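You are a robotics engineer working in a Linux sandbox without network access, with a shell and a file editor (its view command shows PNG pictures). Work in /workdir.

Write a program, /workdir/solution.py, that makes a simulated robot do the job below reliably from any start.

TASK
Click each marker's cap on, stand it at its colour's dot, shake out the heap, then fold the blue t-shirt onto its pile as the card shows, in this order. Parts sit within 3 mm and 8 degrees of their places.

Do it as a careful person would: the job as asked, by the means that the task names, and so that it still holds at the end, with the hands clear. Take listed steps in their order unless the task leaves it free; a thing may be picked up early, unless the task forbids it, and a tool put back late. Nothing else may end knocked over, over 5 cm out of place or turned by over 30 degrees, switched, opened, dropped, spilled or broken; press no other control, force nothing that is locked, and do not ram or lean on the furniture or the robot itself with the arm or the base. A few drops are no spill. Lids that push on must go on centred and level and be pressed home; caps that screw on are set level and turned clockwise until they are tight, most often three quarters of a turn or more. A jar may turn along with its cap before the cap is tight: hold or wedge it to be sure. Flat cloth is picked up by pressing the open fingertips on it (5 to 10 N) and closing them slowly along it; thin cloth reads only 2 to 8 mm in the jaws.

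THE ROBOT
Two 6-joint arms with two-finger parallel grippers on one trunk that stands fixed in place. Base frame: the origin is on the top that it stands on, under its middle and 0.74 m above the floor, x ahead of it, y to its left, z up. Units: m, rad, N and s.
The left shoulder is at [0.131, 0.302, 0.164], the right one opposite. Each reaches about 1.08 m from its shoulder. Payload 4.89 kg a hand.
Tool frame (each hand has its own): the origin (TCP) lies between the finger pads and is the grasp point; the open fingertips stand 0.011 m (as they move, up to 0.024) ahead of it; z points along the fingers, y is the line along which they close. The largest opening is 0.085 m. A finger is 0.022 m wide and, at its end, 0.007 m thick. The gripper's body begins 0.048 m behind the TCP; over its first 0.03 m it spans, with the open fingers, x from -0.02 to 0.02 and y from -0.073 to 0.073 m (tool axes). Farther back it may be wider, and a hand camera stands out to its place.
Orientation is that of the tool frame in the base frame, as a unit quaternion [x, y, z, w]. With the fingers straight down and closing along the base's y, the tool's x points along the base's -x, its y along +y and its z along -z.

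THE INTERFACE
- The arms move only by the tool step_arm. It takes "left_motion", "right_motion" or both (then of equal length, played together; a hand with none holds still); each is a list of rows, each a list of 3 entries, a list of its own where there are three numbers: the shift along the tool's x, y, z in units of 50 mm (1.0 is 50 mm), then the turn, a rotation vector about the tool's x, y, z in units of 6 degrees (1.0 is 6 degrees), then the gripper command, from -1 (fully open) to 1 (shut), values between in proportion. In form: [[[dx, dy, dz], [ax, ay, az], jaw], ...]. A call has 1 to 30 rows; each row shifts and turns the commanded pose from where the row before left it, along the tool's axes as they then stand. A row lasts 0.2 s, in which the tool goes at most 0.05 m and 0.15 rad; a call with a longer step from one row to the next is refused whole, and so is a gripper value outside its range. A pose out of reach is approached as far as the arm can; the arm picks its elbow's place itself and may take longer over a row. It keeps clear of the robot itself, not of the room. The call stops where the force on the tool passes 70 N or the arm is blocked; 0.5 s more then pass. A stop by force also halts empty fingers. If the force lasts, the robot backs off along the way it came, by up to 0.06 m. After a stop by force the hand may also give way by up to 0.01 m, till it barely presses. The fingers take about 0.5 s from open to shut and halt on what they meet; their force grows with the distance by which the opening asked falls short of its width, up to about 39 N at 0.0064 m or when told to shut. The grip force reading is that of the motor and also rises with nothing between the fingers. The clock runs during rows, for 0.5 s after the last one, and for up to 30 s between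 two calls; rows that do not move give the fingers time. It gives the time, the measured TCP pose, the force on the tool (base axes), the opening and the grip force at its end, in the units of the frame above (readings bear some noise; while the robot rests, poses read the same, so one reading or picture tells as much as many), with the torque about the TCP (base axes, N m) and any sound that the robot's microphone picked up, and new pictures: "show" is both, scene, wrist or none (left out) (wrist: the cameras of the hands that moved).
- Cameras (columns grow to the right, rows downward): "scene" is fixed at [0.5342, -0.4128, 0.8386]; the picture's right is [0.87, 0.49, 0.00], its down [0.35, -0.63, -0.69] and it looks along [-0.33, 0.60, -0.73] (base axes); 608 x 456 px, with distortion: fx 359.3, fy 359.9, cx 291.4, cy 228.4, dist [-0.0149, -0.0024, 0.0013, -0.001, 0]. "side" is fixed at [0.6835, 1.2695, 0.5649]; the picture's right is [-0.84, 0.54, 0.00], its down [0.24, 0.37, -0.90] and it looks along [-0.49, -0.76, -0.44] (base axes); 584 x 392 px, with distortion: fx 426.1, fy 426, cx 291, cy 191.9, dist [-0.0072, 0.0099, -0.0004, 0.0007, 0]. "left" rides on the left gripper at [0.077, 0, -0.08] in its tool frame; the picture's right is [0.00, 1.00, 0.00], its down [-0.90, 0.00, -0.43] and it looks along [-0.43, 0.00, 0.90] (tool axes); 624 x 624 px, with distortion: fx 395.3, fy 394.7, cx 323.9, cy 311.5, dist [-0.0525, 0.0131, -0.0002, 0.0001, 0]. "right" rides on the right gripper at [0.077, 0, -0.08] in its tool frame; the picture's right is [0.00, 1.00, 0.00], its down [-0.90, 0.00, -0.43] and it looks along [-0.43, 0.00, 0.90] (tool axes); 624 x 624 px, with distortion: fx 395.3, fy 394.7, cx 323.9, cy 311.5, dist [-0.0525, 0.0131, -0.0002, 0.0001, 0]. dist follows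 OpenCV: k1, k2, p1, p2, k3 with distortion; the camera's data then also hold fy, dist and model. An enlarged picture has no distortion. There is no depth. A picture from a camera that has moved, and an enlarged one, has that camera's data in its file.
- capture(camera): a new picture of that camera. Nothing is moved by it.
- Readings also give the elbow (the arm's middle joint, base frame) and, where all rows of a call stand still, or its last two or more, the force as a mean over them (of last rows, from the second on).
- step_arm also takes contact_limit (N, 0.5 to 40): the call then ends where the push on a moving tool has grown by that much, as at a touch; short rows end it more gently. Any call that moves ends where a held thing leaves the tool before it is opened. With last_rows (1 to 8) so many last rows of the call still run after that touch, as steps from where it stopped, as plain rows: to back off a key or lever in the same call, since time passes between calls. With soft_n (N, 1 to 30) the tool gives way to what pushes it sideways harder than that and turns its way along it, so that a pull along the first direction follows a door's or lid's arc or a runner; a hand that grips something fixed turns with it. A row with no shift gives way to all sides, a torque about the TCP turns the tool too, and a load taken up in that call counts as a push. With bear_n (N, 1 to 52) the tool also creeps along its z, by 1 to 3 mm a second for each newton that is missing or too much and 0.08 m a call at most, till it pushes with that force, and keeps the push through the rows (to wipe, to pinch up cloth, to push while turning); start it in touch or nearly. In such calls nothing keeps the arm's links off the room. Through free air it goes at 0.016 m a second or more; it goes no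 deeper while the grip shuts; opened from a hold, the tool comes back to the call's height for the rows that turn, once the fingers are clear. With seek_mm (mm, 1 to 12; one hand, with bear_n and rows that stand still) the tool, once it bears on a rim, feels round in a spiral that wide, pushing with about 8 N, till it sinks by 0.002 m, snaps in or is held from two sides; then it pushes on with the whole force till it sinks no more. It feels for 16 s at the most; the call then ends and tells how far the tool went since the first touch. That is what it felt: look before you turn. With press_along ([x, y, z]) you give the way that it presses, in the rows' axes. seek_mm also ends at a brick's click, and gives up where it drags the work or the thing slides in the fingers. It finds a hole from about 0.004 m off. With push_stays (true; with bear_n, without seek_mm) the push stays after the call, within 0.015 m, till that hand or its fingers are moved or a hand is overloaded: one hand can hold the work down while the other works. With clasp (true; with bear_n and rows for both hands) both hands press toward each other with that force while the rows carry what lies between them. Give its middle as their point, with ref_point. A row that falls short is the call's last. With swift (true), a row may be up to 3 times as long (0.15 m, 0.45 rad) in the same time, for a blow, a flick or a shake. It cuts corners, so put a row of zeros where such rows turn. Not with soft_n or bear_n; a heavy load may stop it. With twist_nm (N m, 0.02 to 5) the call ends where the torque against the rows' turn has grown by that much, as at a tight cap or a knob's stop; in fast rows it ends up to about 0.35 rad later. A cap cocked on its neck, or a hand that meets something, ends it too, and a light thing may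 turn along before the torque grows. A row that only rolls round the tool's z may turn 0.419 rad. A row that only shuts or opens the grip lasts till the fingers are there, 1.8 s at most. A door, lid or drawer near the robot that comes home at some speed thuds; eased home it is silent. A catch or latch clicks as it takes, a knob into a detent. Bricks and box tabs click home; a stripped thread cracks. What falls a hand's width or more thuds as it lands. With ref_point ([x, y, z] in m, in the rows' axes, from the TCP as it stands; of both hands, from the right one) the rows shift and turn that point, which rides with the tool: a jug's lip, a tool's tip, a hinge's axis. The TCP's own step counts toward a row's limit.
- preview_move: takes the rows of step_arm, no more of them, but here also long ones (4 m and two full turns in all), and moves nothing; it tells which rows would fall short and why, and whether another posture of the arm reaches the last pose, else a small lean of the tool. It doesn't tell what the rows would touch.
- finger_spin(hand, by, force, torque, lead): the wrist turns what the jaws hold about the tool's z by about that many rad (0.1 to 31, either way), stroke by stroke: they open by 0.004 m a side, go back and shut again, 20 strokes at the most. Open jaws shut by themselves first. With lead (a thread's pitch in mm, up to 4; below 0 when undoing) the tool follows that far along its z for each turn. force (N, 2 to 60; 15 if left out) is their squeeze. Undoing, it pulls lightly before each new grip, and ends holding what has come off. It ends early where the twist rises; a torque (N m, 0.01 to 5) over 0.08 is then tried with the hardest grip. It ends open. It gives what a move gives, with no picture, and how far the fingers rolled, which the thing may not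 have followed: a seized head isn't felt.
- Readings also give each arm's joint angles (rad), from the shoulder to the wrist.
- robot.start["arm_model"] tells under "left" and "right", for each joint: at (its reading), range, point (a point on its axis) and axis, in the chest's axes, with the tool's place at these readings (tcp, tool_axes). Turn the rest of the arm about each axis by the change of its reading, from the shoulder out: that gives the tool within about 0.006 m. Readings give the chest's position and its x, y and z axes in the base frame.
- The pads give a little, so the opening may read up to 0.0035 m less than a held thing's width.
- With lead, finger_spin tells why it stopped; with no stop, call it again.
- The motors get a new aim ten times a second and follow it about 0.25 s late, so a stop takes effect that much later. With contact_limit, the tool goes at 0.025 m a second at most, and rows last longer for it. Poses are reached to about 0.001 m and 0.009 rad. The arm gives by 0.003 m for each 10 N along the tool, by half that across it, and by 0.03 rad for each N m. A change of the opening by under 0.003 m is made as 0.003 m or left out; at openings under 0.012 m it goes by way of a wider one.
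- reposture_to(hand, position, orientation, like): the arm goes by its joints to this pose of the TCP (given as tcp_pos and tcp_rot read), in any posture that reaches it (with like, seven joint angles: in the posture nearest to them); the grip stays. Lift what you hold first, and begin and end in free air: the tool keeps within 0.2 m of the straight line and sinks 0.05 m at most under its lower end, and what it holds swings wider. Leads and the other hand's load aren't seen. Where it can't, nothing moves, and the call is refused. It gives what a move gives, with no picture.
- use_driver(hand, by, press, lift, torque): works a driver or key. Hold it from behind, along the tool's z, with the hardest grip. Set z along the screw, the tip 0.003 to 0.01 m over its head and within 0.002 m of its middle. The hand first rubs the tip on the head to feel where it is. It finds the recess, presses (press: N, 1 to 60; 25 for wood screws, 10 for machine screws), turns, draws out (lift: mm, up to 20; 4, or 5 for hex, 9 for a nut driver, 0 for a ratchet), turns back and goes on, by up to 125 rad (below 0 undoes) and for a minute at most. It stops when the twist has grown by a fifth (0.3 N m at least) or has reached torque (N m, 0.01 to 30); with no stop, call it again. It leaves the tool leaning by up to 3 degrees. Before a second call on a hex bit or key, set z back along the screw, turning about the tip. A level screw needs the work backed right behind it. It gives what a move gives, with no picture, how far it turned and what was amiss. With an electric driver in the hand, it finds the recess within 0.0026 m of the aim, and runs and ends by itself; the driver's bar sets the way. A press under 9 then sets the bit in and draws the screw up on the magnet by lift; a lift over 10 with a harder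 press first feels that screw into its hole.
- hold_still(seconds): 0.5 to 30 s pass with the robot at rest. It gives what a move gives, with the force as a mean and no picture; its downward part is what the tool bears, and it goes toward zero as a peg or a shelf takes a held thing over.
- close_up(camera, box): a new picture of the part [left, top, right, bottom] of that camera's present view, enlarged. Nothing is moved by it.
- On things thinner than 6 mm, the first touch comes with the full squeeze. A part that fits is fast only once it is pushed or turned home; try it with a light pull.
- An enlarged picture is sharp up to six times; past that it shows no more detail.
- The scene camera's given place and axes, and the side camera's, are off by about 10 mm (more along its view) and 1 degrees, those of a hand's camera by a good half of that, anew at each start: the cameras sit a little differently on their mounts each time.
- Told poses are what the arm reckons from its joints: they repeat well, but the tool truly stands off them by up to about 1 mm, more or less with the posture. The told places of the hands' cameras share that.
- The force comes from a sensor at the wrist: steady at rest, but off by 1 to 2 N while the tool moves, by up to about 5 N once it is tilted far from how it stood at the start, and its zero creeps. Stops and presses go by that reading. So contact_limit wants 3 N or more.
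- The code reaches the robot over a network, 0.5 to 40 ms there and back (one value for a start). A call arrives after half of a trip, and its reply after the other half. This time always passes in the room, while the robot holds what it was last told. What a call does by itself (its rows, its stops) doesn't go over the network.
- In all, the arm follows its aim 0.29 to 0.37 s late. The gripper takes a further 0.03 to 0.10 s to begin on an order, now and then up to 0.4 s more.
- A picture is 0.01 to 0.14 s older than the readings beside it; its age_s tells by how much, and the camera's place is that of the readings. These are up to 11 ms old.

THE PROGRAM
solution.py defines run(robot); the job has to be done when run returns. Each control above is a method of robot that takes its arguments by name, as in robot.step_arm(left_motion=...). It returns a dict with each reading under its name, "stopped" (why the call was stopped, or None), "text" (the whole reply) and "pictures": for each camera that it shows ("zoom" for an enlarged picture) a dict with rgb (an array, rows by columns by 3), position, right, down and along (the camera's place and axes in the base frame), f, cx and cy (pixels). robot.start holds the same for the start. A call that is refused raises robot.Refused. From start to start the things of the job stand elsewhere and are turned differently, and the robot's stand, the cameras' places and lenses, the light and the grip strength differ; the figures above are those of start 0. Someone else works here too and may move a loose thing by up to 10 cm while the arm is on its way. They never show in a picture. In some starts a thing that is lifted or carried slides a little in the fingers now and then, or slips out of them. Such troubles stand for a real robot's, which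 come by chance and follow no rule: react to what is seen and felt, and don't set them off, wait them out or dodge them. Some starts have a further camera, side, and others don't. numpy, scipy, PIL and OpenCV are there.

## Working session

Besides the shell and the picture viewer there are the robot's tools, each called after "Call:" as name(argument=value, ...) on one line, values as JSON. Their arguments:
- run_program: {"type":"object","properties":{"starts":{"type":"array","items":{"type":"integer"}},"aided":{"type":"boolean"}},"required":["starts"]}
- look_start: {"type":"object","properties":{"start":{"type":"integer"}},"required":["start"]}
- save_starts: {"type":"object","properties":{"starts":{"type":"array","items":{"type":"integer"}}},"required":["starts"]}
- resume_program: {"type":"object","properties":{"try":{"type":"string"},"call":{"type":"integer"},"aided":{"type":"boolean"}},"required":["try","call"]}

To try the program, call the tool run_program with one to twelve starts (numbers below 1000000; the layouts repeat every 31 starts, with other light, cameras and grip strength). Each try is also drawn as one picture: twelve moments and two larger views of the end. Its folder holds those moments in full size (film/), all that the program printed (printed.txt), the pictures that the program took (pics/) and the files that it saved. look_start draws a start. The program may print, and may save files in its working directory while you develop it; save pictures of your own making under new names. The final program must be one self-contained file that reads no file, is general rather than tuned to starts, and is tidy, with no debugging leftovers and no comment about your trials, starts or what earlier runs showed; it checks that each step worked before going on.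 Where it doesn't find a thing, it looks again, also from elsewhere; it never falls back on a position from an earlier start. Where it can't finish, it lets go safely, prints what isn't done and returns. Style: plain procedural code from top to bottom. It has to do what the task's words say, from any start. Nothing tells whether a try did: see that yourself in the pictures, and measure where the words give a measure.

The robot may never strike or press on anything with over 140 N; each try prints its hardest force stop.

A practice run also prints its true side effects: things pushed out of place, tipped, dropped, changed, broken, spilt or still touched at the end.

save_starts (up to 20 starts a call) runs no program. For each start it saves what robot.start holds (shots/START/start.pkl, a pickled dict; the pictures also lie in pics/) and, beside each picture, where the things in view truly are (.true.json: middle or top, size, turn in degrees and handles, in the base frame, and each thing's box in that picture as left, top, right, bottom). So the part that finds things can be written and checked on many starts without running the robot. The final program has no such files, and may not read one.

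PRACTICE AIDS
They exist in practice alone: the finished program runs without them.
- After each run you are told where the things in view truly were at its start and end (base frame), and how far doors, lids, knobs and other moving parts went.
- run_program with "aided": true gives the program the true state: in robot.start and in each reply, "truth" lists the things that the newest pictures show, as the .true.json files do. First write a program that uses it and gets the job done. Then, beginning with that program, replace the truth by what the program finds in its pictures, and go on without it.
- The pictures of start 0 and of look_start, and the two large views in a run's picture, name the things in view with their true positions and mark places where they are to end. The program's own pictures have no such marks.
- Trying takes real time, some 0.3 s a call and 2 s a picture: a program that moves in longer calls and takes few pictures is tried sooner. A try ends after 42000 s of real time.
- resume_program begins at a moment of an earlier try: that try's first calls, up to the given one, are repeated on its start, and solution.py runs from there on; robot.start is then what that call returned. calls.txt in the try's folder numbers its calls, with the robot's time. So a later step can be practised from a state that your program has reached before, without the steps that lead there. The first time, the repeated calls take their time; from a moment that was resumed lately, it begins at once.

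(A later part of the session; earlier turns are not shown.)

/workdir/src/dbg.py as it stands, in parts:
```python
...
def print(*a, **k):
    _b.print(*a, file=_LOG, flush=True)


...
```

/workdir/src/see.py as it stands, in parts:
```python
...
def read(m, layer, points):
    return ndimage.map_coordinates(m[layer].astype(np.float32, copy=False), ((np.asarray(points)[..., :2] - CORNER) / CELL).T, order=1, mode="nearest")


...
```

Call:
run_program(starts=[0,1,5,6,4,8,9,10,2,3,13,29], aided=true)

```text
start 0: the program ran to its end; ended at 377 s after 137 calls; force stops 0; side effects: none; picture: runs/074_start0/film.png
truly, at the start (base frame, m): red marker middle [0.34, -0.121, 0.017], turned 105.0 degrees; yellow marker middle [0.45, -0.121, 0.017], turned 105.0 degrees; green marker middle [0.285, -0.121, 0.017], turned 105.0 degrees; purple marker middle [0.395, -0.121, 0.017], turned 105.0 degrees; red marker cap middle [0.172, -0.002, 0.019], turned 171.0 degrees; yellow marker cap middle [0.1, -0.115, 0.019], turned -92.0 degrees; green marker cap middle [0.25, -0.17, 0.019], turned -82.0 degrees; purple marker cap middle [0.097, -0.161, 0.019], turned 22.0 degrees; blue t-shirt middle [0.051, 0.949, -0.005], its own corners (two of the hem, then the upper outer ends) [[0.031, 0.87, -0.038], [0.028, 0.948, -0.039], [0.151, 0.946, -0.039], [-0.032, 0.903, -0.037]], the middle of its top edge [0.12, 1.029, -0.038], 17% lying open; folded blue t-shirt middle [0.35, 0.081, 0.04], turned 91.0 degrees; folded blue t-shirt middle [0.342, 0.076, 0.019], turned 89.0 degrees; class board middle [0.285, -0.002, 0.011], turned 90.0 degrees
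truly, at the end (base frame, m): red marker middle [0.34, -0.121, 0.017], turned 105.0 degrees; yellow marker middle [0.45, -0.121, 0.017], turned 105.0 degrees; green marker middle [0.285, -0.121, 0.017], turned 105.0 degrees; purple marker middle [0.395, -0.121, 0.017], turned 105.0 degrees; red marker cap middle [0.172, -0.002, 0.019], turned 171.0 degrees; yellow marker cap middle [0.1, -0.115, 0.019], turned -92.0 degrees; green marker cap middle [0.25, -0.17, 0.019], turned -82.0 degrees; purple marker cap middle [0.097, -0.161, 0.019], turned 22.0 degrees; blue t-shirt middle [0.224, 0.565, 0.007], its own corners (two of the hem, then the upper outer ends) [[0.368, 0.616, 0.002], [0.328, 0.294, 0.004], [0.443, 0.644, 0.008], [-0.035, 0.605, 0.001]], the middle of its top edge [0.177, 0.742, 0.002], 61% lying open; folded blue t-shirt middle [0.35, 0.081, 0.04], turned 91.0 degrees

start 1: the program ran to its end; ended at 356 s after 138 calls; force stops 0; side effects: none; picture: runs/074_start1/film.png
truly, at the start (base frame, m): red marker middle [0.34, -0.121, 0.017], turned 104.0 degrees; yellow marker middle [0.45, -0.121, 0.017], turned 104.0 degrees; green marker middle [0.285, -0.121, 0.017], turned 104.0 degrees; purple marker middle [0.395, -0.121, 0.017], turned 104.0 degrees; red marker cap middle [0.175, -0.004, 0.018], turned 82.0 degrees; yellow marker cap middle [0.137, -0.036, 0.018], turned -166.0 degrees; green marker cap middle [0.228, -0.165, 0.019], turned 161.0 degrees; purple marker cap middle [0.03, -0.103, 0.01], turned -60.0 degrees; blue t-shirt middle [0.052, 0.956, -0.005], its own corners (two of the hem, then the upper outer ends) [[0.037, 0.877, -0.038], [0.029, 0.954, -0.039], [0.152, 0.96, -0.039], [-0.028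, 0.905, -0.037]], the middle of its top edge [0.116, 1.041, -0.038], 17% lying open; folded blue t-shirt middle [0.35, 0.081, 0.04], turned 91.0 degrees; folded blue t-shirt middle [0.342, 0.076, 0.019], turned 89.0 degrees; class board middle [0.285, -0.002, 0.011], turned 90.0 degrees
truly, at the end (base frame, m): red marker middle [0.34, -0.121, 0.017], turned 104.0 degrees; yellow marker middle [0.45, -0.121, 0.017], turned 104.0 degrees; green marker middle [0.285, -0.121, 0.017], turned 104.0 degrees; purple marker middle [0.395, -0.121, 0.017], turned 104.0 degrees; red marker cap middle [0.175, -0.004, 0.018], turned 82.0 degrees; yellow marker cap middle [0.137, -0.036, 0.018], turned -166.0 degrees; green marker cap middle [0.228, -0.165, 0.019], turned 161.0 degrees; purple marker cap middle [0.03, -0.103, 0.01], turned -60.0 degrees; blue t-shirt middle [0.208, 0.563, 0.006], its own corners (two of the hem, then the upper outer ends) [[0.366, 0.591, 0.002], [0.347, 0.29, 0.004], [0.411, 0.645, 0.007], [-0.01, 0.709, 0.001]], the middle of its top edge [0.145, 0.736, 0.002], 59% lying open; folded blue t-shirt middle [0.35, 0.081, 0.04], turned 91.0 degrees; folded blue t-shirt middle [0.342, 0.076, 0.019], turned 89.0 degrees

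start 5: the program ran to its end; ended at 364 s after 137 calls; force stops 0; side effects: none; picture: runs/074_start5/film.png
truly, at the start (base frame, m): red marker middle [0.34, -0.121, 0.017], turned 104.0 degrees; yellow marker middle [0.45, -0.121, 0.017], turned 104.0 degrees; green marker middle [0.285, -0.121, 0.017], turned 104.0 degrees; purple marker middle [0.395, -0.121, 0.017], turned 104.0 degrees; red marker cap middle [0.214, -0.112, 0.019], turned -177.0 degrees; yellow marker cap middle [0.1, -0.055, 0.019], turned -49.0 degrees; green marker cap middle [0.235, -0.148, 0.019], turned 159.0 degrees; purple marker cap middle [0.121, -0.235, 0.01], turned -63.0 degrees; blue t-shirt middle [-0.022, 0.94, -0.005], its own corners (two of the hem, then the upper outer ends) [[-0.03, 0.86, -0.038], [-0.044, 0.937, -0.039], [0.078, 0.951, -0.039], [-0.098, 0.884, -0.037]], the middle of its top edge [0.036, 1.03, -0.038], 17% lying open; folded blue t-shirt middle [0.35, 0.081, 0.04], turned 91.0 degrees; folded blue t-shirt middle [0.342, 0.076, 0.019], turned 89.0 degrees; class board middle [0.285, -0.002, 0.011], turned 90.0 degrees; marker block middle [0.127, 0.108, 0.029], turned 90.0 degrees
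truly, at the end (base frame, m): red marker middle [0.34, -0.121, 0.017], turned 104.0 degrees; yellow marker middle [0.45, -0.121, 0.017], turned 104.0 degrees; green marker middle [0.285, -0.121, 0.017], turned 104.0 degrees; purple marker middle [0.395, -0.121, 0.017], turned 104.0 degrees; red marker cap middle [0.214, -0.112, 0.019], turned -177.0 degrees; yellow marker cap middle [0.1, -0.055, 0.019], turned -49.0 degrees; green marker cap middle [0.235, -0.148, 0.019], turned 159.0 degrees; purple marker cap middle [0.121, -0.235, 0.01], turned -63.0 degrees; blue t-shirt middle [0.192, 0.571, 0.007], its own corners (two of the hem, then the upper outer ends) [[0.359, 0.596, 0.002], [0.332, 0.292, 0.01], [0.383, 0.652, 0.015], [-0.023, 0.716, 0.007]], the middle of its top edge [0.12, 0.738, 0.002], 57% lying open; folded blue t-shirt middle [0.35, 0.081, 0.04], turned 91.0 degrees

start 6: the program ran to its end; ended at 300 s after 123 calls; force stops 0; side effects: none; picture: runs/074_start6/film.png
truly, at the start (base frame, m): red marker middle [0.34, -0.121, 0.017], turned 105.0 degrees; yellow marker middle [0.45, -0.121, 0.017], turned 105.0 degrees; green marker middle [0.285, -0.121, 0.017], turned 105.0 degrees; purple marker middle [0.395, -0.121, 0.017], turned 105.0 degrees; red marker cap middle [0.172, -0.115, 0.019], turned 69.0 degrees; yellow marker cap middle [0.103, -0.028, 0.019], turned -44.0 degrees; green marker cap middle [0.187, -0.184, 0.019], turned 46.0 degrees; purple marker cap middle [0.15, -0.177, 0.019], turned -161.0 degrees; blue t-shirt middle [0.004, 0.951, -0.005], its own corners (two of the hem, then the upper outer ends) [[0.007, 0.87, -0.038], [-0.018, 0.944, -0.039], [0.101, 0.976, -0.039], [-0.063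, 0.884, -0.037]], the middle of its top edge [0.048, 1.048, -0.038], 18% lying open; folded blue t-shirt middle [0.35, 0.081, 0.04], turned 91.0 degrees; folded blue t-shirt middle [0.342, 0.076, 0.019], turned 89.0 degrees; class board middle [0.285, -0.002, 0.011], turned 90.0 degrees; marker block middle [0.127, 0.108, 0.029], turned 90.0 degrees
truly, at the end (base frame, m): red marker middle [0.34, -0.121, 0.017], turned 105.0 degrees; yellow marker middle [0.45, -0.121, 0.017], turned 105.0 degrees; green marker middle [0.285, -0.121, 0.017], turned 105.0 degrees; purple marker middle [0.395, -0.121, 0.017], turned 105.0 degrees; red marker cap middle [0.172, -0.115, 0.019], turned 69.0 degrees; yellow marker cap middle [0.103, -0.028, 0.019], turned -44.0 degrees; green marker cap middle [0.187, -0.184, 0.019], turned 46.0 degrees; purple marker cap middle [0.15, -0.177, 0.019], turned -161.0 degrees; blue t-shirt middle [0.199, 0.574, 0.007], its own corners (two of the hem, then the upper outer ends) [[0.344, 0.591, 0.002], [0.328, 0.292, 0.005], [0.413, 0.646, 0.012], [0.012, 0.672, 0.001]], the middle of its top edge [0.148, 0.748, 0.002], 59% lying open; folded blue t-shirt middle [0.35, 0.081, 0.04], turned 91.0 degrees

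start 4: the program ran to its end; ended at 332 s after 135 calls; force stops 0; side effects: none; picture: runs/074_start4/film.png
truly, at the start (base frame, m): red marker middle [0.34, -0.021, 0.017], turned 105.0 degrees; yellow marker middle [0.45, -0.021, 0.017], turned 105.0 degrees; green marker middle [0.285, -0.021, 0.017], turned 105.0 degrees; purple marker middle [0.395, -0.021, 0.017], turned 105.0 degrees; red marker cap middle [0.179, -0.015, 0.019], turned -179.0 degrees; yellow marker cap middle [0.12, 0.053, 0.019], turned 173.0 degrees; green marker cap middle [0.21, -0.052, 0.03], turned -90.0 degrees; purple marker cap middle [0.109, -0.055, 0.019], turned 76.0 degrees; blue t-shirt middle [-0.03, 1.029, -0.005], its own corners (two of the hem, then the upper outer ends) [[-0.036, 0.948, -0.038], [-0.053, 1.025, -0.039], [0.069, 1.044, -0.039], [-0.104, 0.97, -0.037]], the middle of its top edge [0.024, 1.12, -0.038], 17% lying open; folded blue t-shirt middle [0.35, 0.181, 0.04], turned 91.0 degrees; folded blue t-shirt middle [0.342, 0.176, 0.019], turned 89.0 degrees; class board middle [0.285, 0.098, 0.011], turned 90.0 degrees; marker block middle [0.127, 0.208, 0.029], turned 90.0 degrees
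truly, at the end (base frame, m): red marker middle [0.34, -0.021, 0.017], turned 105.0 degrees; yellow marker middle [0.45, -0.021, 0.017], turned 105.0 degrees; green marker middle [0.285, -0.021, 0.017], turned 105.0 degrees; purple marker middle [0.395, -0.021, 0.017], turned 105.0 degrees; red marker cap middle [0.179, -0.015, 0.019], turned -179.0 degrees; yellow marker cap middle [0.12, 0.053, 0.019], turned 173.0 degrees; green marker cap middle [0.21, -0.052, 0.03], turned -90.0 degrees; purple marker cap middle [0.109, -0.055, 0.019], turned 76.0 degrees; blue t-shirt middle [0.195, 0.635, 0.006], its own corners (two of the hem, then the upper outer ends) [[0.328, 0.69, 0.002], [0.336, 0.382, 0.002], [0.415, 0.71, 0.008], [-0.058, 0.669, 0.007]], the middle of its top edge [0.15, 0.812, 0.002], 59% lying open; folded blue t-shirt middle [0.35, 0.181, 0.04], turned 91.0 degrees; folded blue t-shirt middle [0.342, 0.176, 0.019], turned 89.0 degrees; marker block middle [0.127, 0.208, 0.029], turned 90.0 degrees

start 8: the program ran to its end; ended at 332 s after 131 calls; force stops 0; side effects: none; picture: runs/074_start8/film.png
truly, at the start (base frame, m): red marker middle [0.34, -0.021, 0.017], turned 104.0 degrees; yellow marker middle [0.45, -0.021, 0.017], turned 104.0 degrees; green marker middle [0.285, -0.021, 0.017], turned 104.0 degrees; purple marker middle [0.395, -0.021, 0.017], turned 104.0 degrees; red marker cap middle [0.195, -0.006, 0.019], turned 179.0 degrees; yellow marker cap middle [0.107, 0.014, 0.019], turned -2.0 degrees; green marker cap middle [0.231, -0.048, 0.019], turned 180.0 degrees; purple marker cap middle [0.062, -0.045, 0.01], turned 178.0 degrees; blue t-shirt middle [-0.023, 1.049, -0.005], its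 own corners (two of the hem, then the upper outer ends) [[-0.032, 0.969, -0.038], [-0.046, 1.046, -0.039], [0.077, 1.06, -0.039], [-0.099, 0.993, -0.037]], the middle of its top edge [0.035, 1.139, -0.038], 17% lying open; folded blue t-shirt middle [0.35, 0.181, 0.04], turned 91.0 degrees; folded blue t-shirt middle [0.342, 0.176, 0.019], turned 89.0 degrees; class board middle [0.285, 0.098, 0.011], turned 90.0 degrees; marker block middle [0.127, 0.208, 0.029], turned 90.0 degrees
truly, at the end (base frame, m): red marker middle [0.34, -0.021, 0.017], turned 104.0 degrees; yellow marker middle [0.45, -0.021, 0.017], turned 104.0 degrees; green marker middle [0.285, -0.021, 0.017], turned 104.0 degrees; purple marker middle [0.395, -0.021, 0.017], turned 104.0 degrees; red marker cap middle [0.195, -0.006, 0.019], turned 179.0 degrees; yellow marker cap middle [0.107, 0.014, 0.019], turned -2.0 degrees; green marker cap middle [0.231, -0.048, 0.019], turned 180.0 degrees; purple marker cap middle [0.062, -0.045, 0.01], turned 178.0 degrees; blue t-shirt middle [0.21, 0.628, 0.007], its own corners (two of the hem, then the upper outer ends) [[0.35, 0.67, 0.002], [0.337, 0.372, 0.002], [0.424, 0.713, 0.003], [-0.047, 0.721, 0.001]], the middle of its top edge [0.158, 0.805, 0.002], 59% lying open; folded blue t-shirt middle [0.35, 0.181, 0.04], turned 91.0 degrees; folded blue t-shirt middle [0.342, 0.176, 0.019], turned 89.0 degrees; marker block middle [0.127, 0.208, 0.029], turned 90.0 degrees

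start 9: the program ran to its end; ended at 328 s after 131 calls; force stops 0; side effects: none; picture: runs/074_start9/film.png
truly, at the start (base frame, m): red marker middle [0.34, -0.021, 0.017], turned 104.0 degrees; yellow marker middle [0.45, -0.021, 0.017], turned 104.0 degrees; green marker middle [0.285, -0.021, 0.017], turned 104.0 degrees; purple marker middle [0.395, -0.021, 0.017], turned 104.0 degrees; red marker cap middle [0.183, -0.016, 0.018], turned -169.0 degrees; yellow marker cap middle [0.026, 0.076, 0.01], turned -1.0 degrees; green marker cap middle [0.237, -0.048, 0.018], turned 147.0 degrees; purple marker cap middle [0.092, -0.055, 0.018], turned 51.0 degrees; blue t-shirt middle [-0.003, 1.051, -0.005], its own corners (two of the hem, then the upper outer ends) [[-0.005, 0.971, -0.038], [-0.026, 1.046, -0.039], [0.095, 1.071, -0.039], [-0.074, 0.989, -0.037]], the middle of its top edge [0.046, 1.146, -0.038], 17% lying open; folded blue t-shirt middle [0.35, 0.181, 0.04], turned 91.0 degrees; folded blue t-shirt middle [0.342, 0.176, 0.019], turned 89.0 degrees; class board middle [0.285, 0.098, 0.011], turned 90.0 degrees; marker block middle [0.127, 0.208, 0.029], turned 90.0 degrees
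truly, at the end (base frame, m): red marker middle [0.34, -0.021, 0.017], turned 104.0 degrees; yellow marker middle [0.45, -0.021, 0.017], turned 104.0 degrees; green marker middle [0.285, -0.021, 0.017], turned 104.0 degrees; purple marker middle [0.395, -0.021, 0.017], turned 104.0 degrees; red marker cap middle [0.183, -0.016, 0.018], turned -169.0 degrees; yellow marker cap middle [0.026, 0.076, 0.01], turned -1.0 degrees; green marker cap middle [0.237, -0.048, 0.018], turned 147.0 degrees; purple marker cap middle [0.092, -0.055, 0.018], turned 51.0 degrees; blue t-shirt middle [0.195, 0.65, 0.008], its own corners (two of the hem, then the upper outer ends) [[0.322, 0.697, 0.002], [0.33, 0.383, 0.007], [0.413, 0.705, 0.012], [-0.059, 0.708, 0.003]], the middle of its top edge [0.162, 0.824, 0.002], 59% lying open; folded blue t-shirt middle [0.35, 0.181, 0.04], turned 91.0 degrees; folded blue t-shirt middle [0.342, 0.176, 0.019], turned 89.0 degrees; marker block middle [0.127, 0.208, 0.029], turned 90.0 degrees

start 10: the program ran to its end; ended at 332 s after 130 calls; force stops 0; side effects: none; picture: runs/074_start10/film.png
truly, at the start (base frame, m): red marker middle [0.34, -0.021, 0.017], turned 105.0 degrees; yellow marker middle [0.45, -0.021, 0.017], turned 105.0 degrees; green marker middle [0.285, -0.021, 0.017], turned 105.0 degrees; purple marker middle [0.395, -0.021, 0.017], turned 105.0 degrees; red marker cap middle [0.18, -0.014, 0.019], turned -38.0 degrees; yellow marker cap middle [0.118, 0.01, 0.019], turned 107.0 degrees; green marker cap middle [0.236, -0.082, 0.019], turned 177.0 degrees; purple marker cap middle [0.155, -0.065, 0.019], turned -113.0 degrees; blue t-shirt middle [-0.029, 1.059, -0.005],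 its own corners (two of the hem, then the upper outer ends) [[-0.031, 0.978, -0.038], [-0.052, 1.053, -0.039], [0.069, 1.077, -0.039], [-0.101, 0.996, -0.037]], the middle of its top edge [0.021, 1.152, -0.038], 17% lying open; folded blue t-shirt middle [0.35, 0.181, 0.04], turned 91.0 degrees; folded blue t-shirt middle [0.342, 0.176, 0.019], turned 89.0 degrees; class board middle [0.285, 0.098, 0.011], turned 90.0 degrees; marker block middle [0.127, 0.208, 0.029], turned 90.0 degrees
truly, at the end (base frame, m): red marker middle [0.34, -0.021, 0.017], turned 105.0 degrees; yellow marker middle [0.45, -0.021, 0.017], turned 105.0 degrees; green marker middle [0.285, -0.021, 0.017], turned 105.0 degrees; purple marker middle [0.395, -0.021, 0.017], turned 105.0 degrees; red marker cap middle [0.18, -0.014, 0.019], turned -38.0 degrees; yellow marker cap middle [0.118, 0.01, 0.019], turned 107.0 degrees; green marker cap middle [0.236, -0.082, 0.019], turned 177.0 degrees; purple marker cap middle [0.155, -0.065, 0.019], turned -113.0 degrees; blue t-shirt middle [0.221, 0.637, 0.007], its own corners (two of the hem, then the upper outer ends) [[0.369, 0.697, 0.002], [0.368, 0.363, 0.012], [0.426, 0.736, 0.012], [-0.023, 0.651, 0.001]], the middle of its top edge [0.158, 0.81, 0.002], 61% lying open; folded blue t-shirt middle [0.35, 0.181, 0.04], turned 91.0 degrees; folded blue t-shirt middle [0.342, 0.176, 0.019], turned 89.0 degrees; marker block middle [0.127, 0.208, 0.029], turned 90.0 degrees

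start 2: the program ran to its end; ended at 353 s after 131 calls; force stops 0; side effects: none; picture: runs/074_start2/film.png
truly, at the start (base frame, m): red marker middle [0.39, -0.071, 0.017], turned 105.0 degrees; yellow marker middle [0.5, -0.071, 0.017], turned 105.0 degrees; green marker middle [0.335, -0.071, 0.017], turned 105.0 degrees; purple marker middle [0.445, -0.071, 0.017], turned 105.0 degrees; red marker cap middle [0.225, 0.04, 0.019], turned -49.0 degrees; yellow marker cap middle [0.143, 0.018, 0.019], turned 164.0 degrees; green marker cap middle [0.289, -0.096, 0.019], turned 138.0 degrees; purple marker cap middle [0.189, -0.084, 0.019], turned 59.0 degrees; blue t-shirt middle [0.11, 1.012, -0.005], its own corners (two of the hem, then the upper outer ends) [[0.102, 0.932, -0.038], [0.088, 1.009, -0.039], [0.21, 1.023, -0.039], [0.034, 0.956, -0.037]], the middle of its top edge [0.168, 1.102, -0.038], 17% lying open; folded blue t-shirt middle [0.4, 0.131, 0.04], turned 91.0 degrees; folded blue t-shirt middle [0.392, 0.126, 0.019], turned 89.0 degrees; class board middle [0.335, 0.048, 0.011], turned 90.0 degrees; marker block middle [0.177, 0.158, 0.029], turned 90.0 degrees
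truly, at the end (base frame, m): red marker middle [0.39, -0.071, 0.017], turned 105.0 degrees; yellow marker middle [0.5, -0.071, 0.017], turned 105.0 degrees; green marker middle [0.335, -0.071, 0.017], turned 105.0 degrees; purple marker middle [0.445, -0.071, 0.017], turned 105.0 degrees; red marker cap middle [0.225, 0.04, 0.019], turned -49.0 degrees; yellow marker cap middle [0.143, 0.018, 0.019], turned 164.0 degrees; green marker cap middle [0.289, -0.096, 0.019], turned 138.0 degrees; purple marker cap middle [0.189, -0.084, 0.019], turned 59.0 degrees; blue t-shirt middle [0.24, 0.613, 0.006], its own corners (two of the hem, then the upper outer ends) [[0.377, 0.621, 0.002], [0.372, 0.331, 0.003], [0.465, 0.685, 0.011], [0.013, 0.71, 0.001]], the middle of its top edge [0.202, 0.794, 0.002], 59% lying open; folded blue t-shirt middle [0.4, 0.131, 0.04], turned 91.0 degrees; folded blue t-shirt middle [0.392, 0.126, 0.019], turned 89.0 degrees; marker block middle [0.177, 0.158, 0.029], turned 90.0 degrees

start 3: the program ran to its end; ended at 354 s after 132 calls; force stops 0; side effects: none; picture: runs/074_start3/film.png
truly, at the start (base frame, m): red marker middle [0.39, -0.071, 0.017], turned 105.0 degrees; yellow marker middle [0.5, -0.071, 0.017], turned 105.0 degrees; green marker middle [0.335, -0.071, 0.017], turned 105.0 degrees; purple marker middle [0.445, -0.071, 0.017], turned 105.0 degrees; red marker cap middle [0.29, -0.063, 0.019], turned -131.0 degrees; yellow marker cap middle [0.179, 0.037, 0.019], turned 109.0 degrees; green marker cap middle [0.26, -0.102, 0.03], turned -90.0 degrees; purple marker cap middle [0.242, -0.14, 0.019], turned -8.0 degrees; blue t-shirt middle [0.071, 1.006, -0.005], its own corners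 (two of the hem, then the upper outer ends) [[0.058, 0.926, -0.038], [0.048, 1.004, -0.039], [0.171, 1.011, -0.039], [-0.008, 0.954, -0.037]], the middle of its top edge [0.133, 1.092, -0.038], 17% lying open; folded blue t-shirt middle [0.4, 0.131, 0.04], turned 91.0 degrees; folded blue t-shirt middle [0.392, 0.126, 0.019], turned 89.0 degrees; class board middle [0.335, 0.048, 0.011], turned 90.0 degrees; marker block middle [0.177, 0.158, 0.029], turned 90.0 degrees
truly, at the end (base frame, m): red marker middle [0.39, -0.071, 0.017], turned 105.0 degrees; yellow marker middle [0.5, -0.071, 0.017], turned 105.0 degrees; green marker middle [0.335, -0.071, 0.017], turned 105.0 degrees; purple marker middle [0.445, -0.071, 0.017], turned 105.0 degrees; red marker cap middle [0.29, -0.063, 0.019], turned -131.0 degrees; yellow marker cap middle [0.179, 0.037, 0.019], turned 109.0 degrees; green marker cap middle [0.26, -0.102, 0.03], turned -90.0 degrees; purple marker cap middle [0.242, -0.14, 0.019], turned -8.0 degrees; blue t-shirt middle [0.273, 0.598, 0.006], its own corners (two of the hem, then the upper outer ends) [[0.397, 0.642, 0.01], [0.422, 0.341, 0.012], [0.497, 0.678, 0.001], [-0.006, 0.645, 0.002]], the middle of its top edge [0.232, 0.774, 0.002], 63% lying open; folded blue t-shirt middle [0.4, 0.131, 0.04], turned 91.0 degrees; folded blue t-shirt middle [0.392, 0.126, 0.019], turned 89.0 degrees; marker block middle [0.177, 0.158, 0.029], turned 90.0 degrees

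start 13: the program ran to its end; ended at 356 s after 132 calls; force stops 0; side effects: none; picture: runs/074_start13/film.png
truly, at the start (base frame, m): red marker middle [0.34, -0.221, 0.017], turned 104.0 degrees; yellow marker middle [0.45, -0.221, 0.017], turned 104.0 degrees; green marker middle [0.285, -0.221, 0.017], turned 104.0 degrees; purple marker middle [0.395, -0.221, 0.017], turned 104.0 degrees; red marker cap middle [0.249, -0.187, 0.019], turned -38.0 degrees; yellow marker cap middle [0.175, -0.146, 0.019], turned 115.0 degrees; green marker cap middle [0.239, -0.285, 0.019], turned -7.0 degrees; purple marker cap middle [0.166, -0.249, 0.019], turned -95.0 degrees; blue t-shirt middle [0.022, 0.857, -0.005], its own corners (two of the hem, then the upper outer ends) [[0.016, 0.776, -0.038], [-0.001, 0.853, -0.039], [0.121, 0.872, -0.039], [-0.052, 0.798, -0.037]], the middle of its top edge [0.076, 0.948, -0.038], 17% lying open; folded blue t-shirt middle [0.35, -0.019, 0.04], turned 91.0 degrees; folded blue t-shirt middle [0.342, -0.024, 0.019], turned 89.0 degrees; class board middle [0.285, -0.102, 0.011], turned 90.0 degrees
truly, at the end (base frame, m): red marker middle [0.34, -0.221, 0.017], turned 104.0 degrees; yellow marker middle [0.45, -0.221, 0.017], turned 104.0 degrees; green marker middle [0.285, -0.221, 0.017], turned 104.0 degrees; purple marker middle [0.395, -0.221, 0.017], turned 104.0 degrees; red marker cap middle [0.249, -0.187, 0.019], turned -38.0 degrees; yellow marker cap middle [0.175, -0.146, 0.019], turned 115.0 degrees; green marker cap middle [0.239, -0.285, 0.019], turned -7.0 degrees; purple marker cap middle [0.166, -0.249, 0.019], turned -95.0 degrees; blue t-shirt middle [0.194, 0.582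, 0.004], its own corners (two of the hem, then the upper outer ends) [[0.339, 0.3, 0.003], [0.366, 0.619, 0.002], [-0.017, 0.717, -0.034], [0.391, 0.658, 0.008]], the middle of its top edge [0.122, 0.719, -0.036], 56% lying open; rag middle [0.099, 1.064, -0.015], its own corners [[0.035, 1.041, -0.032], [0.098, 0.982, -0.021], [0.045, 1.025, 0.019], [0.112, 1.176, -0.039]], 21% lying open; folded blue t-shirt middle [0.35, -0.019, 0.04], turned 91.0 degrees

start 29: the program ran to its end; ended at 368 s after 137 calls; force stops 0; side effects: none; picture: runs/074_start29/film.png
truly, at the start (base frame, m): red marker middle [0.34, -0.171, 0.017], turned 105.0 degrees; yellow marker middle [0.45, -0.171, 0.017], turned 105.0 degrees; green marker middle [0.285, -0.171, 0.017], turned 105.0 degrees; purple marker middle [0.395, -0.171, 0.017], turned 105.0 degrees; red marker cap middle [0.21, -0.132, 0.03], turned -90.0 degrees; yellow marker cap middle [0.147, -0.161, 0.019], turned -10.0 degrees; green marker cap middle [0.245, -0.192, 0.019], turned -134.0 degrees; purple marker cap middle [0.167, -0.244, 0.019], turned 10.0 degrees; blue t-shirt middle [0.07, 0.912, -0.005], its own corners (two of the hem, then the upper outer ends) [[0.069, 0.832, -0.038], [0.048, 0.907, -0.039], [0.168, 0.933, -0.039], [0.0, 0.849, -0.037]], the middle of its top edge [0.119, 1.007, -0.038], 17% lying open; folded blue t-shirt middle [0.35, 0.031, 0.04], turned 91.0 degrees; folded blue t-shirt middle [0.342, 0.026, 0.019], turned 89.0 degrees; class board middle [0.285, -0.052, 0.011], turned 90.0 degrees; marker block middle [0.127, 0.058, 0.029], turned 90.0 degrees
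truly, at the end (base frame, m): red marker middle [0.34, -0.171, 0.017], turned 105.0 degrees; yellow marker middle [0.45, -0.171, 0.017], turned 105.0 degrees; green marker middle [0.285, -0.171, 0.017], turned 105.0 degrees; purple marker middle [0.395, -0.171, 0.017], turned 105.0 degrees; red marker cap middle [0.21, -0.132, 0.03], turned -90.0 degrees; yellow marker cap middle [0.147, -0.161, 0.019], turned -10.0 degrees; green marker cap middle [0.245, -0.192, 0.019], turned -134.0 degrees; purple marker cap middle [0.167, -0.244, 0.019], turned 10.0 degrees; blue t-shirt middle [0.197, 0.568, 0.008], its own corners (two of the hem, then the upper outer ends) [[0.352, 0.533, 0.002], [0.353, 0.328, 0.003], [0.386, 0.653, 0.013], [-0.006, 0.686, 0.002]], the middle of its top edge [0.118, 0.747, 0.002], 61% lying open; rag middle [0.099, 1.114, -0.015], its own corners [[0.035, 1.091, -0.032], [0.098, 1.032, -0.021], [0.045, 1.075, 0.019], [0.112, 1.226, -0.039]], 21% lying open; folded blue t-shirt middle [0.35, 0.031, 0.04], turned 91.0 degrees
```

```bash
cd /workdir && python lg2.py 074 | cut -c1-200 && cat > t56.py <<'E'
import glob,re,sys,numpy as np
R={}
for d in [d for r in sys.argv[1:] for d in sorted(glob.glob(f'runs/{r}*'))]:
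    v=None;k=0
    for l in open(d+'/log.txt').read().splitlines():
        if l.startswith('variant'): v=tuple(l.split()[1:-1])
        if l.startswith('   truth flat '):
            t=eval(l[14:]); c=np.array(t['own_corners'])[:,:2]
            R.setdefault(v,[]).append((int(d.split('start')[1]),k,t['lies_open'],np.linalg.norm(np.array(t['neck'][:2])-c[:2].mean(0)),np.linalg.norm(c[0]-c[1]),t['top_z'])); k+=1
for v,r in R.items():
    print(v,np.median(r,axis=0)[2:].round(3),' '.join(f"{a}.{k}:{o*100:.0f}/{n*1e3:.0f}/{w*1e3:.0f}" for a,k,o,n,w,z in sorted(r)))
E
python t56.py 074
```

```text
== 074_start0 Pl0=64@51 Pr15=21@88 L0.45/0.47 
  <0.00u 87:1.00 101:0.60> Pr30=39,l0=53@154 
  <0.73d 97:0.84 101:0.93> Pr-15=23,l15=44@195 
  <0.00u 105:0.93 96:0.74> Pr15=21,l15=44@239 
  <0.93d 104:0.93 104:0.90> Pr15=39,l15=28@278 
  <0.00u 105:0.95 104:0.82> Pl15=21@309 Pr0=21@341 L0.53/0.52 
  <0.00u 95:0.86 131:0.57>
== 074_start1 Pl0=56@52 Pr15=15@87 L0.45/0.46 
  <0.00u 90:0.98 94:0.57> Pr30=20,l0=28@138 
  <0.65d 97:0.88 104:0.80> Pr15=24,l15=48@179 
  <0.00u 106:0.99 95:0.69> Pr15=32,l15=32@218 
  <0.79d 99:0.99 101:0.86> Pr15=24,l15=24@252 
  <0.00u 105:0.96 101:0.45> Pl15=28@287 Pr0=24@320 L0.53/0.53 
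  <0.00u 91:0.67 66:0.60>
== 074_start10 Pl0=36@49 Pr15=20@87 L0.46/0.48 
  <0.00u 88:1.00 83:0.52> Pr15=20,l-30=20@138 
  <0.92d 102:0.88 102:0.90> Pr30=32,l14=41@178 
  <0.00u 108:0.93 95:0.80> Pr30=20,l15=15@210 
  <0.90d 104:1.00 101:0.89> Pr31=20,l15=43@248 
  <0.00u 108:1.00 106:0.89> Pl0=24@281 Pr30=24@307 L0.53/0.52 
  <0.00u 98:0.71 133:0.57>
== 074_start13 Pl0=64@52 Pr15=23@88 L0.45/0.47 
  <0.00u 89:0.95 75:0.54> Pr-30=29,l15=17@140 
  <0.97d 94:0.76 94:0.93> Pr-15=20,l15=49@185 
  <0.00u 111:0.77 100:0.65> Pr15=20,l15=43@228 
  <0.68d 110:0.58 98:0.52> !STUCK an arm cant reach the shirt [spread, pinch, plan] 255.7! 
  <0.68d 110:0.58 98:0.51> Pl30=29@285 Pr0=17@320 L0.56/0.56 
  <0.48d 102:0.45 129:0.53>
== 074_start2 Pl-1=48@51 Pr15=19@87 L0.45/0.46 
  <0.00u 93:1.00 100:0.36> Pr15=30,l15=19@130 
  <0.93d 99:0.96 100:0.92> Pr-15=33,l15=22@165 
  <0.00u 106:1.00 106:0.92> Pr15=52,l15=22@206 
  <0.76d 100:0.92 101:0.99> Pr15=30,l15=44@244 
  <0.00u 104:0.92 104:0.89> Pl30=33@283 Pr15=41@324 L0.57/0.57 
  <0.00u 90:1.00 86:0.43>
== 074_start29 Pl0=49@51 Pr15=23@86 L0.45/0.47 
  <0.00u 94:0.77 86:0.59> Pr30=23,l15=17@132 
  <0.98d 99:0.90 99:0.99> Pr-15=23,l15=43@177 
  <0.00u 106:0.93 99:0.60> Pr-15=20,l15=20@221 
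  <0.96d 101:0.87 100:0.92> Pr-15=41,l15=43@265 
  <0.00u 106:0.87 99:0.64> Pl15=23@307 Pr-16=20@336 L0.52/0.55 
  <0.00u 86:0.55 86:0.53>
== 074_start3 Pl0=35@45 Pr15=41@86 L0.45/0.46 
  <0.00u 94:0.93 86:0.55> Pr15=32,l15=17@128 
  <0.63d 92:0.87 100:0.77> Pr15=23,l15=23@165 
  <0.00u 109:0.98 100:0.63> Pr30=32,l15=43@205 
  <0.92d 103:1.00 104:0.93> Pr31=23,l15=41@246 
  <0.00u 108:0.64 105:0.77> Pl15=32@284 Pr0=23@318 L0.55/0.53 
  <0.00u 93:1.00 130:0.54>
== 074_start4 Pl0=0@44 Pl0=17@50 Pr15=20@89 L0.47/0.49 
  <0.00u 93:0.61 76:0.57> Pr31=27,l15=24@141 
  <0.78d 99:0.88 98:0.89> Pr15=24,l15=54@180 
  <0.00u 108:1.00 96:0.72> Pr30=20,l15=17@214 
  <0.95d 103:1.00 102:0.93> Pr30=27,l15=24@248 
  <0.00u 104:1.00 104:0.80> Pl0=20@280 Pr30=24@307 L0.57/0.54 
  <0.00u 93:0.96 80:0.51>
== 074_start5 Pl0=37@48 Pr15=15@85 L0.43/0.46 
  <0.00u 90:1.00 95:0.58> Pr31=19,l15=19@131 
  <0.79d 103:0.86 101:0.77> Pr15=31,l15=40@174 
  <0.00u 107:0.94 100:0.63> Pr15=25,l15=15@208 
  <0.96d 100:0.93 98:0.95> Pr-15=25,l15=40@247 
  <0.00u 108:0.88 86:0.64> Pl15=28@293 Pr0=19@326 L0.56/0.55 
  <0.00u 88:0.61 67:0.54>
== 074_start6 Pl0=29@47 Pr15=26@84 L0.44/0.46 
  <0.00u 97:0.90 84:0.55> Pr30=29,l15=19@132 
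  <0.60d 93:0.92 100:0.80> Pr15=26,l15=32@170 
  <0.00u 114:0.57 103:0.54> !STUCK the shirts corner isnt where it should be [spread, hem_hold, corner_at] 198.2! 
  <0.00u 114:0.60 103:0.52> !STUCK the shirts corner isnt where it should be [spread, hem_hold, corner_at] 213.2! 
  <0.00u 114:0.61 102:0.48> Pl30=19@240 Pr-15=19@268 L0.56/0.56 
  <0.00u 95:0.60 79:0.45>
== 074_start8 Pl-1=48@48 Pr15=23@86 L0.47/0.48 
  <0.00u 94:0.99 90:0.50> Pr31=28,l0=21@138 
  <0.71d 101:0.86 100:0.73> Pr15=23,l15=23@173 
  <0.00u 109:0.95 100:0.60> Pr30=32,l14=44@211 
  <0.96d 105:1.00 106:0.92> Pr30=21,l15=32@244 
  <0.00u 105:0.96 106:0.88> Pl0=28@276 Pr0=23@304 L0.53/0.54 
  <0.00u 95:0.87 84:0.45>
== 074_start9 Pl0=25@43 Pr15=21@80 L0.46/0.49 
  <0.00u 88:1.00 86:0.49> Pr15=55,l-30=21@135 
  <0.91d 102:0.95 103:0.92> Pr30=25,l15=25@173 
  <0.00u 106:1.00 106:0.86> Pr30=29,l15=21@207 
  <0.65d 103:0.75 103:0.77> Pr31=21,l15=21@243 
  <0.00u 107:0.99 105:0.70> Pl15=25@277 Pr15=21@303 L0.57/0.55 
  <0.00u 93:0.84 82:0.52>
('0.075', '0') [0.905 0.439 0.331 0.028] 0.0:94/455/327 1.3:88/430/302 2.0:98/466/330 3.3:81/385/332 4.0:96/455/339 5.2:98/469/332 6.1:70/334/301 6.2:70/334/301 6.3:70/334/301 8.3:95/449/320 9.2:83/341/341 10.1:94/448/349 13.2:75/372/343 29.1:93/456/347
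('0.02', '0') [0.93  0.443 0.333 0.025] 0.1:96/467/341 1.0:90/439/309 2.1:100/467/337 3.0:89/443/273 4.1:95/456/333 5.3:87/397/333 8.0:93/442/328 9.3:91/410/348 10.2:99/466/344 13.3:75/372/343 29.2:98/467/331
('-0.03', '0') [0.95  0.459 0.334 0.02 ] 0.2:99/469/334 1.1:91/446/307 2.2:94/447/273 3.1:95/456/315 4.2:99/468/338 5.0:94/459/331 8.1:94/457/317 9.0:97/458/336 10.3:99/465/350 13.0:94/459/334 29.3:96/466/337
('0', '0.05') [0.97  0.458 0.335 0.022] 0.3:97/443/339 1.2:94/449/299 2.3:89/408/313 3.2:98/456/325 4.3:98/467/340 5.1:95/461/332 6.0:86/424/276 8.2:98/465/319 9.1:98/462/342 10.0:98/462/339 13.1:87/452/350 29.0:97/464/346
```

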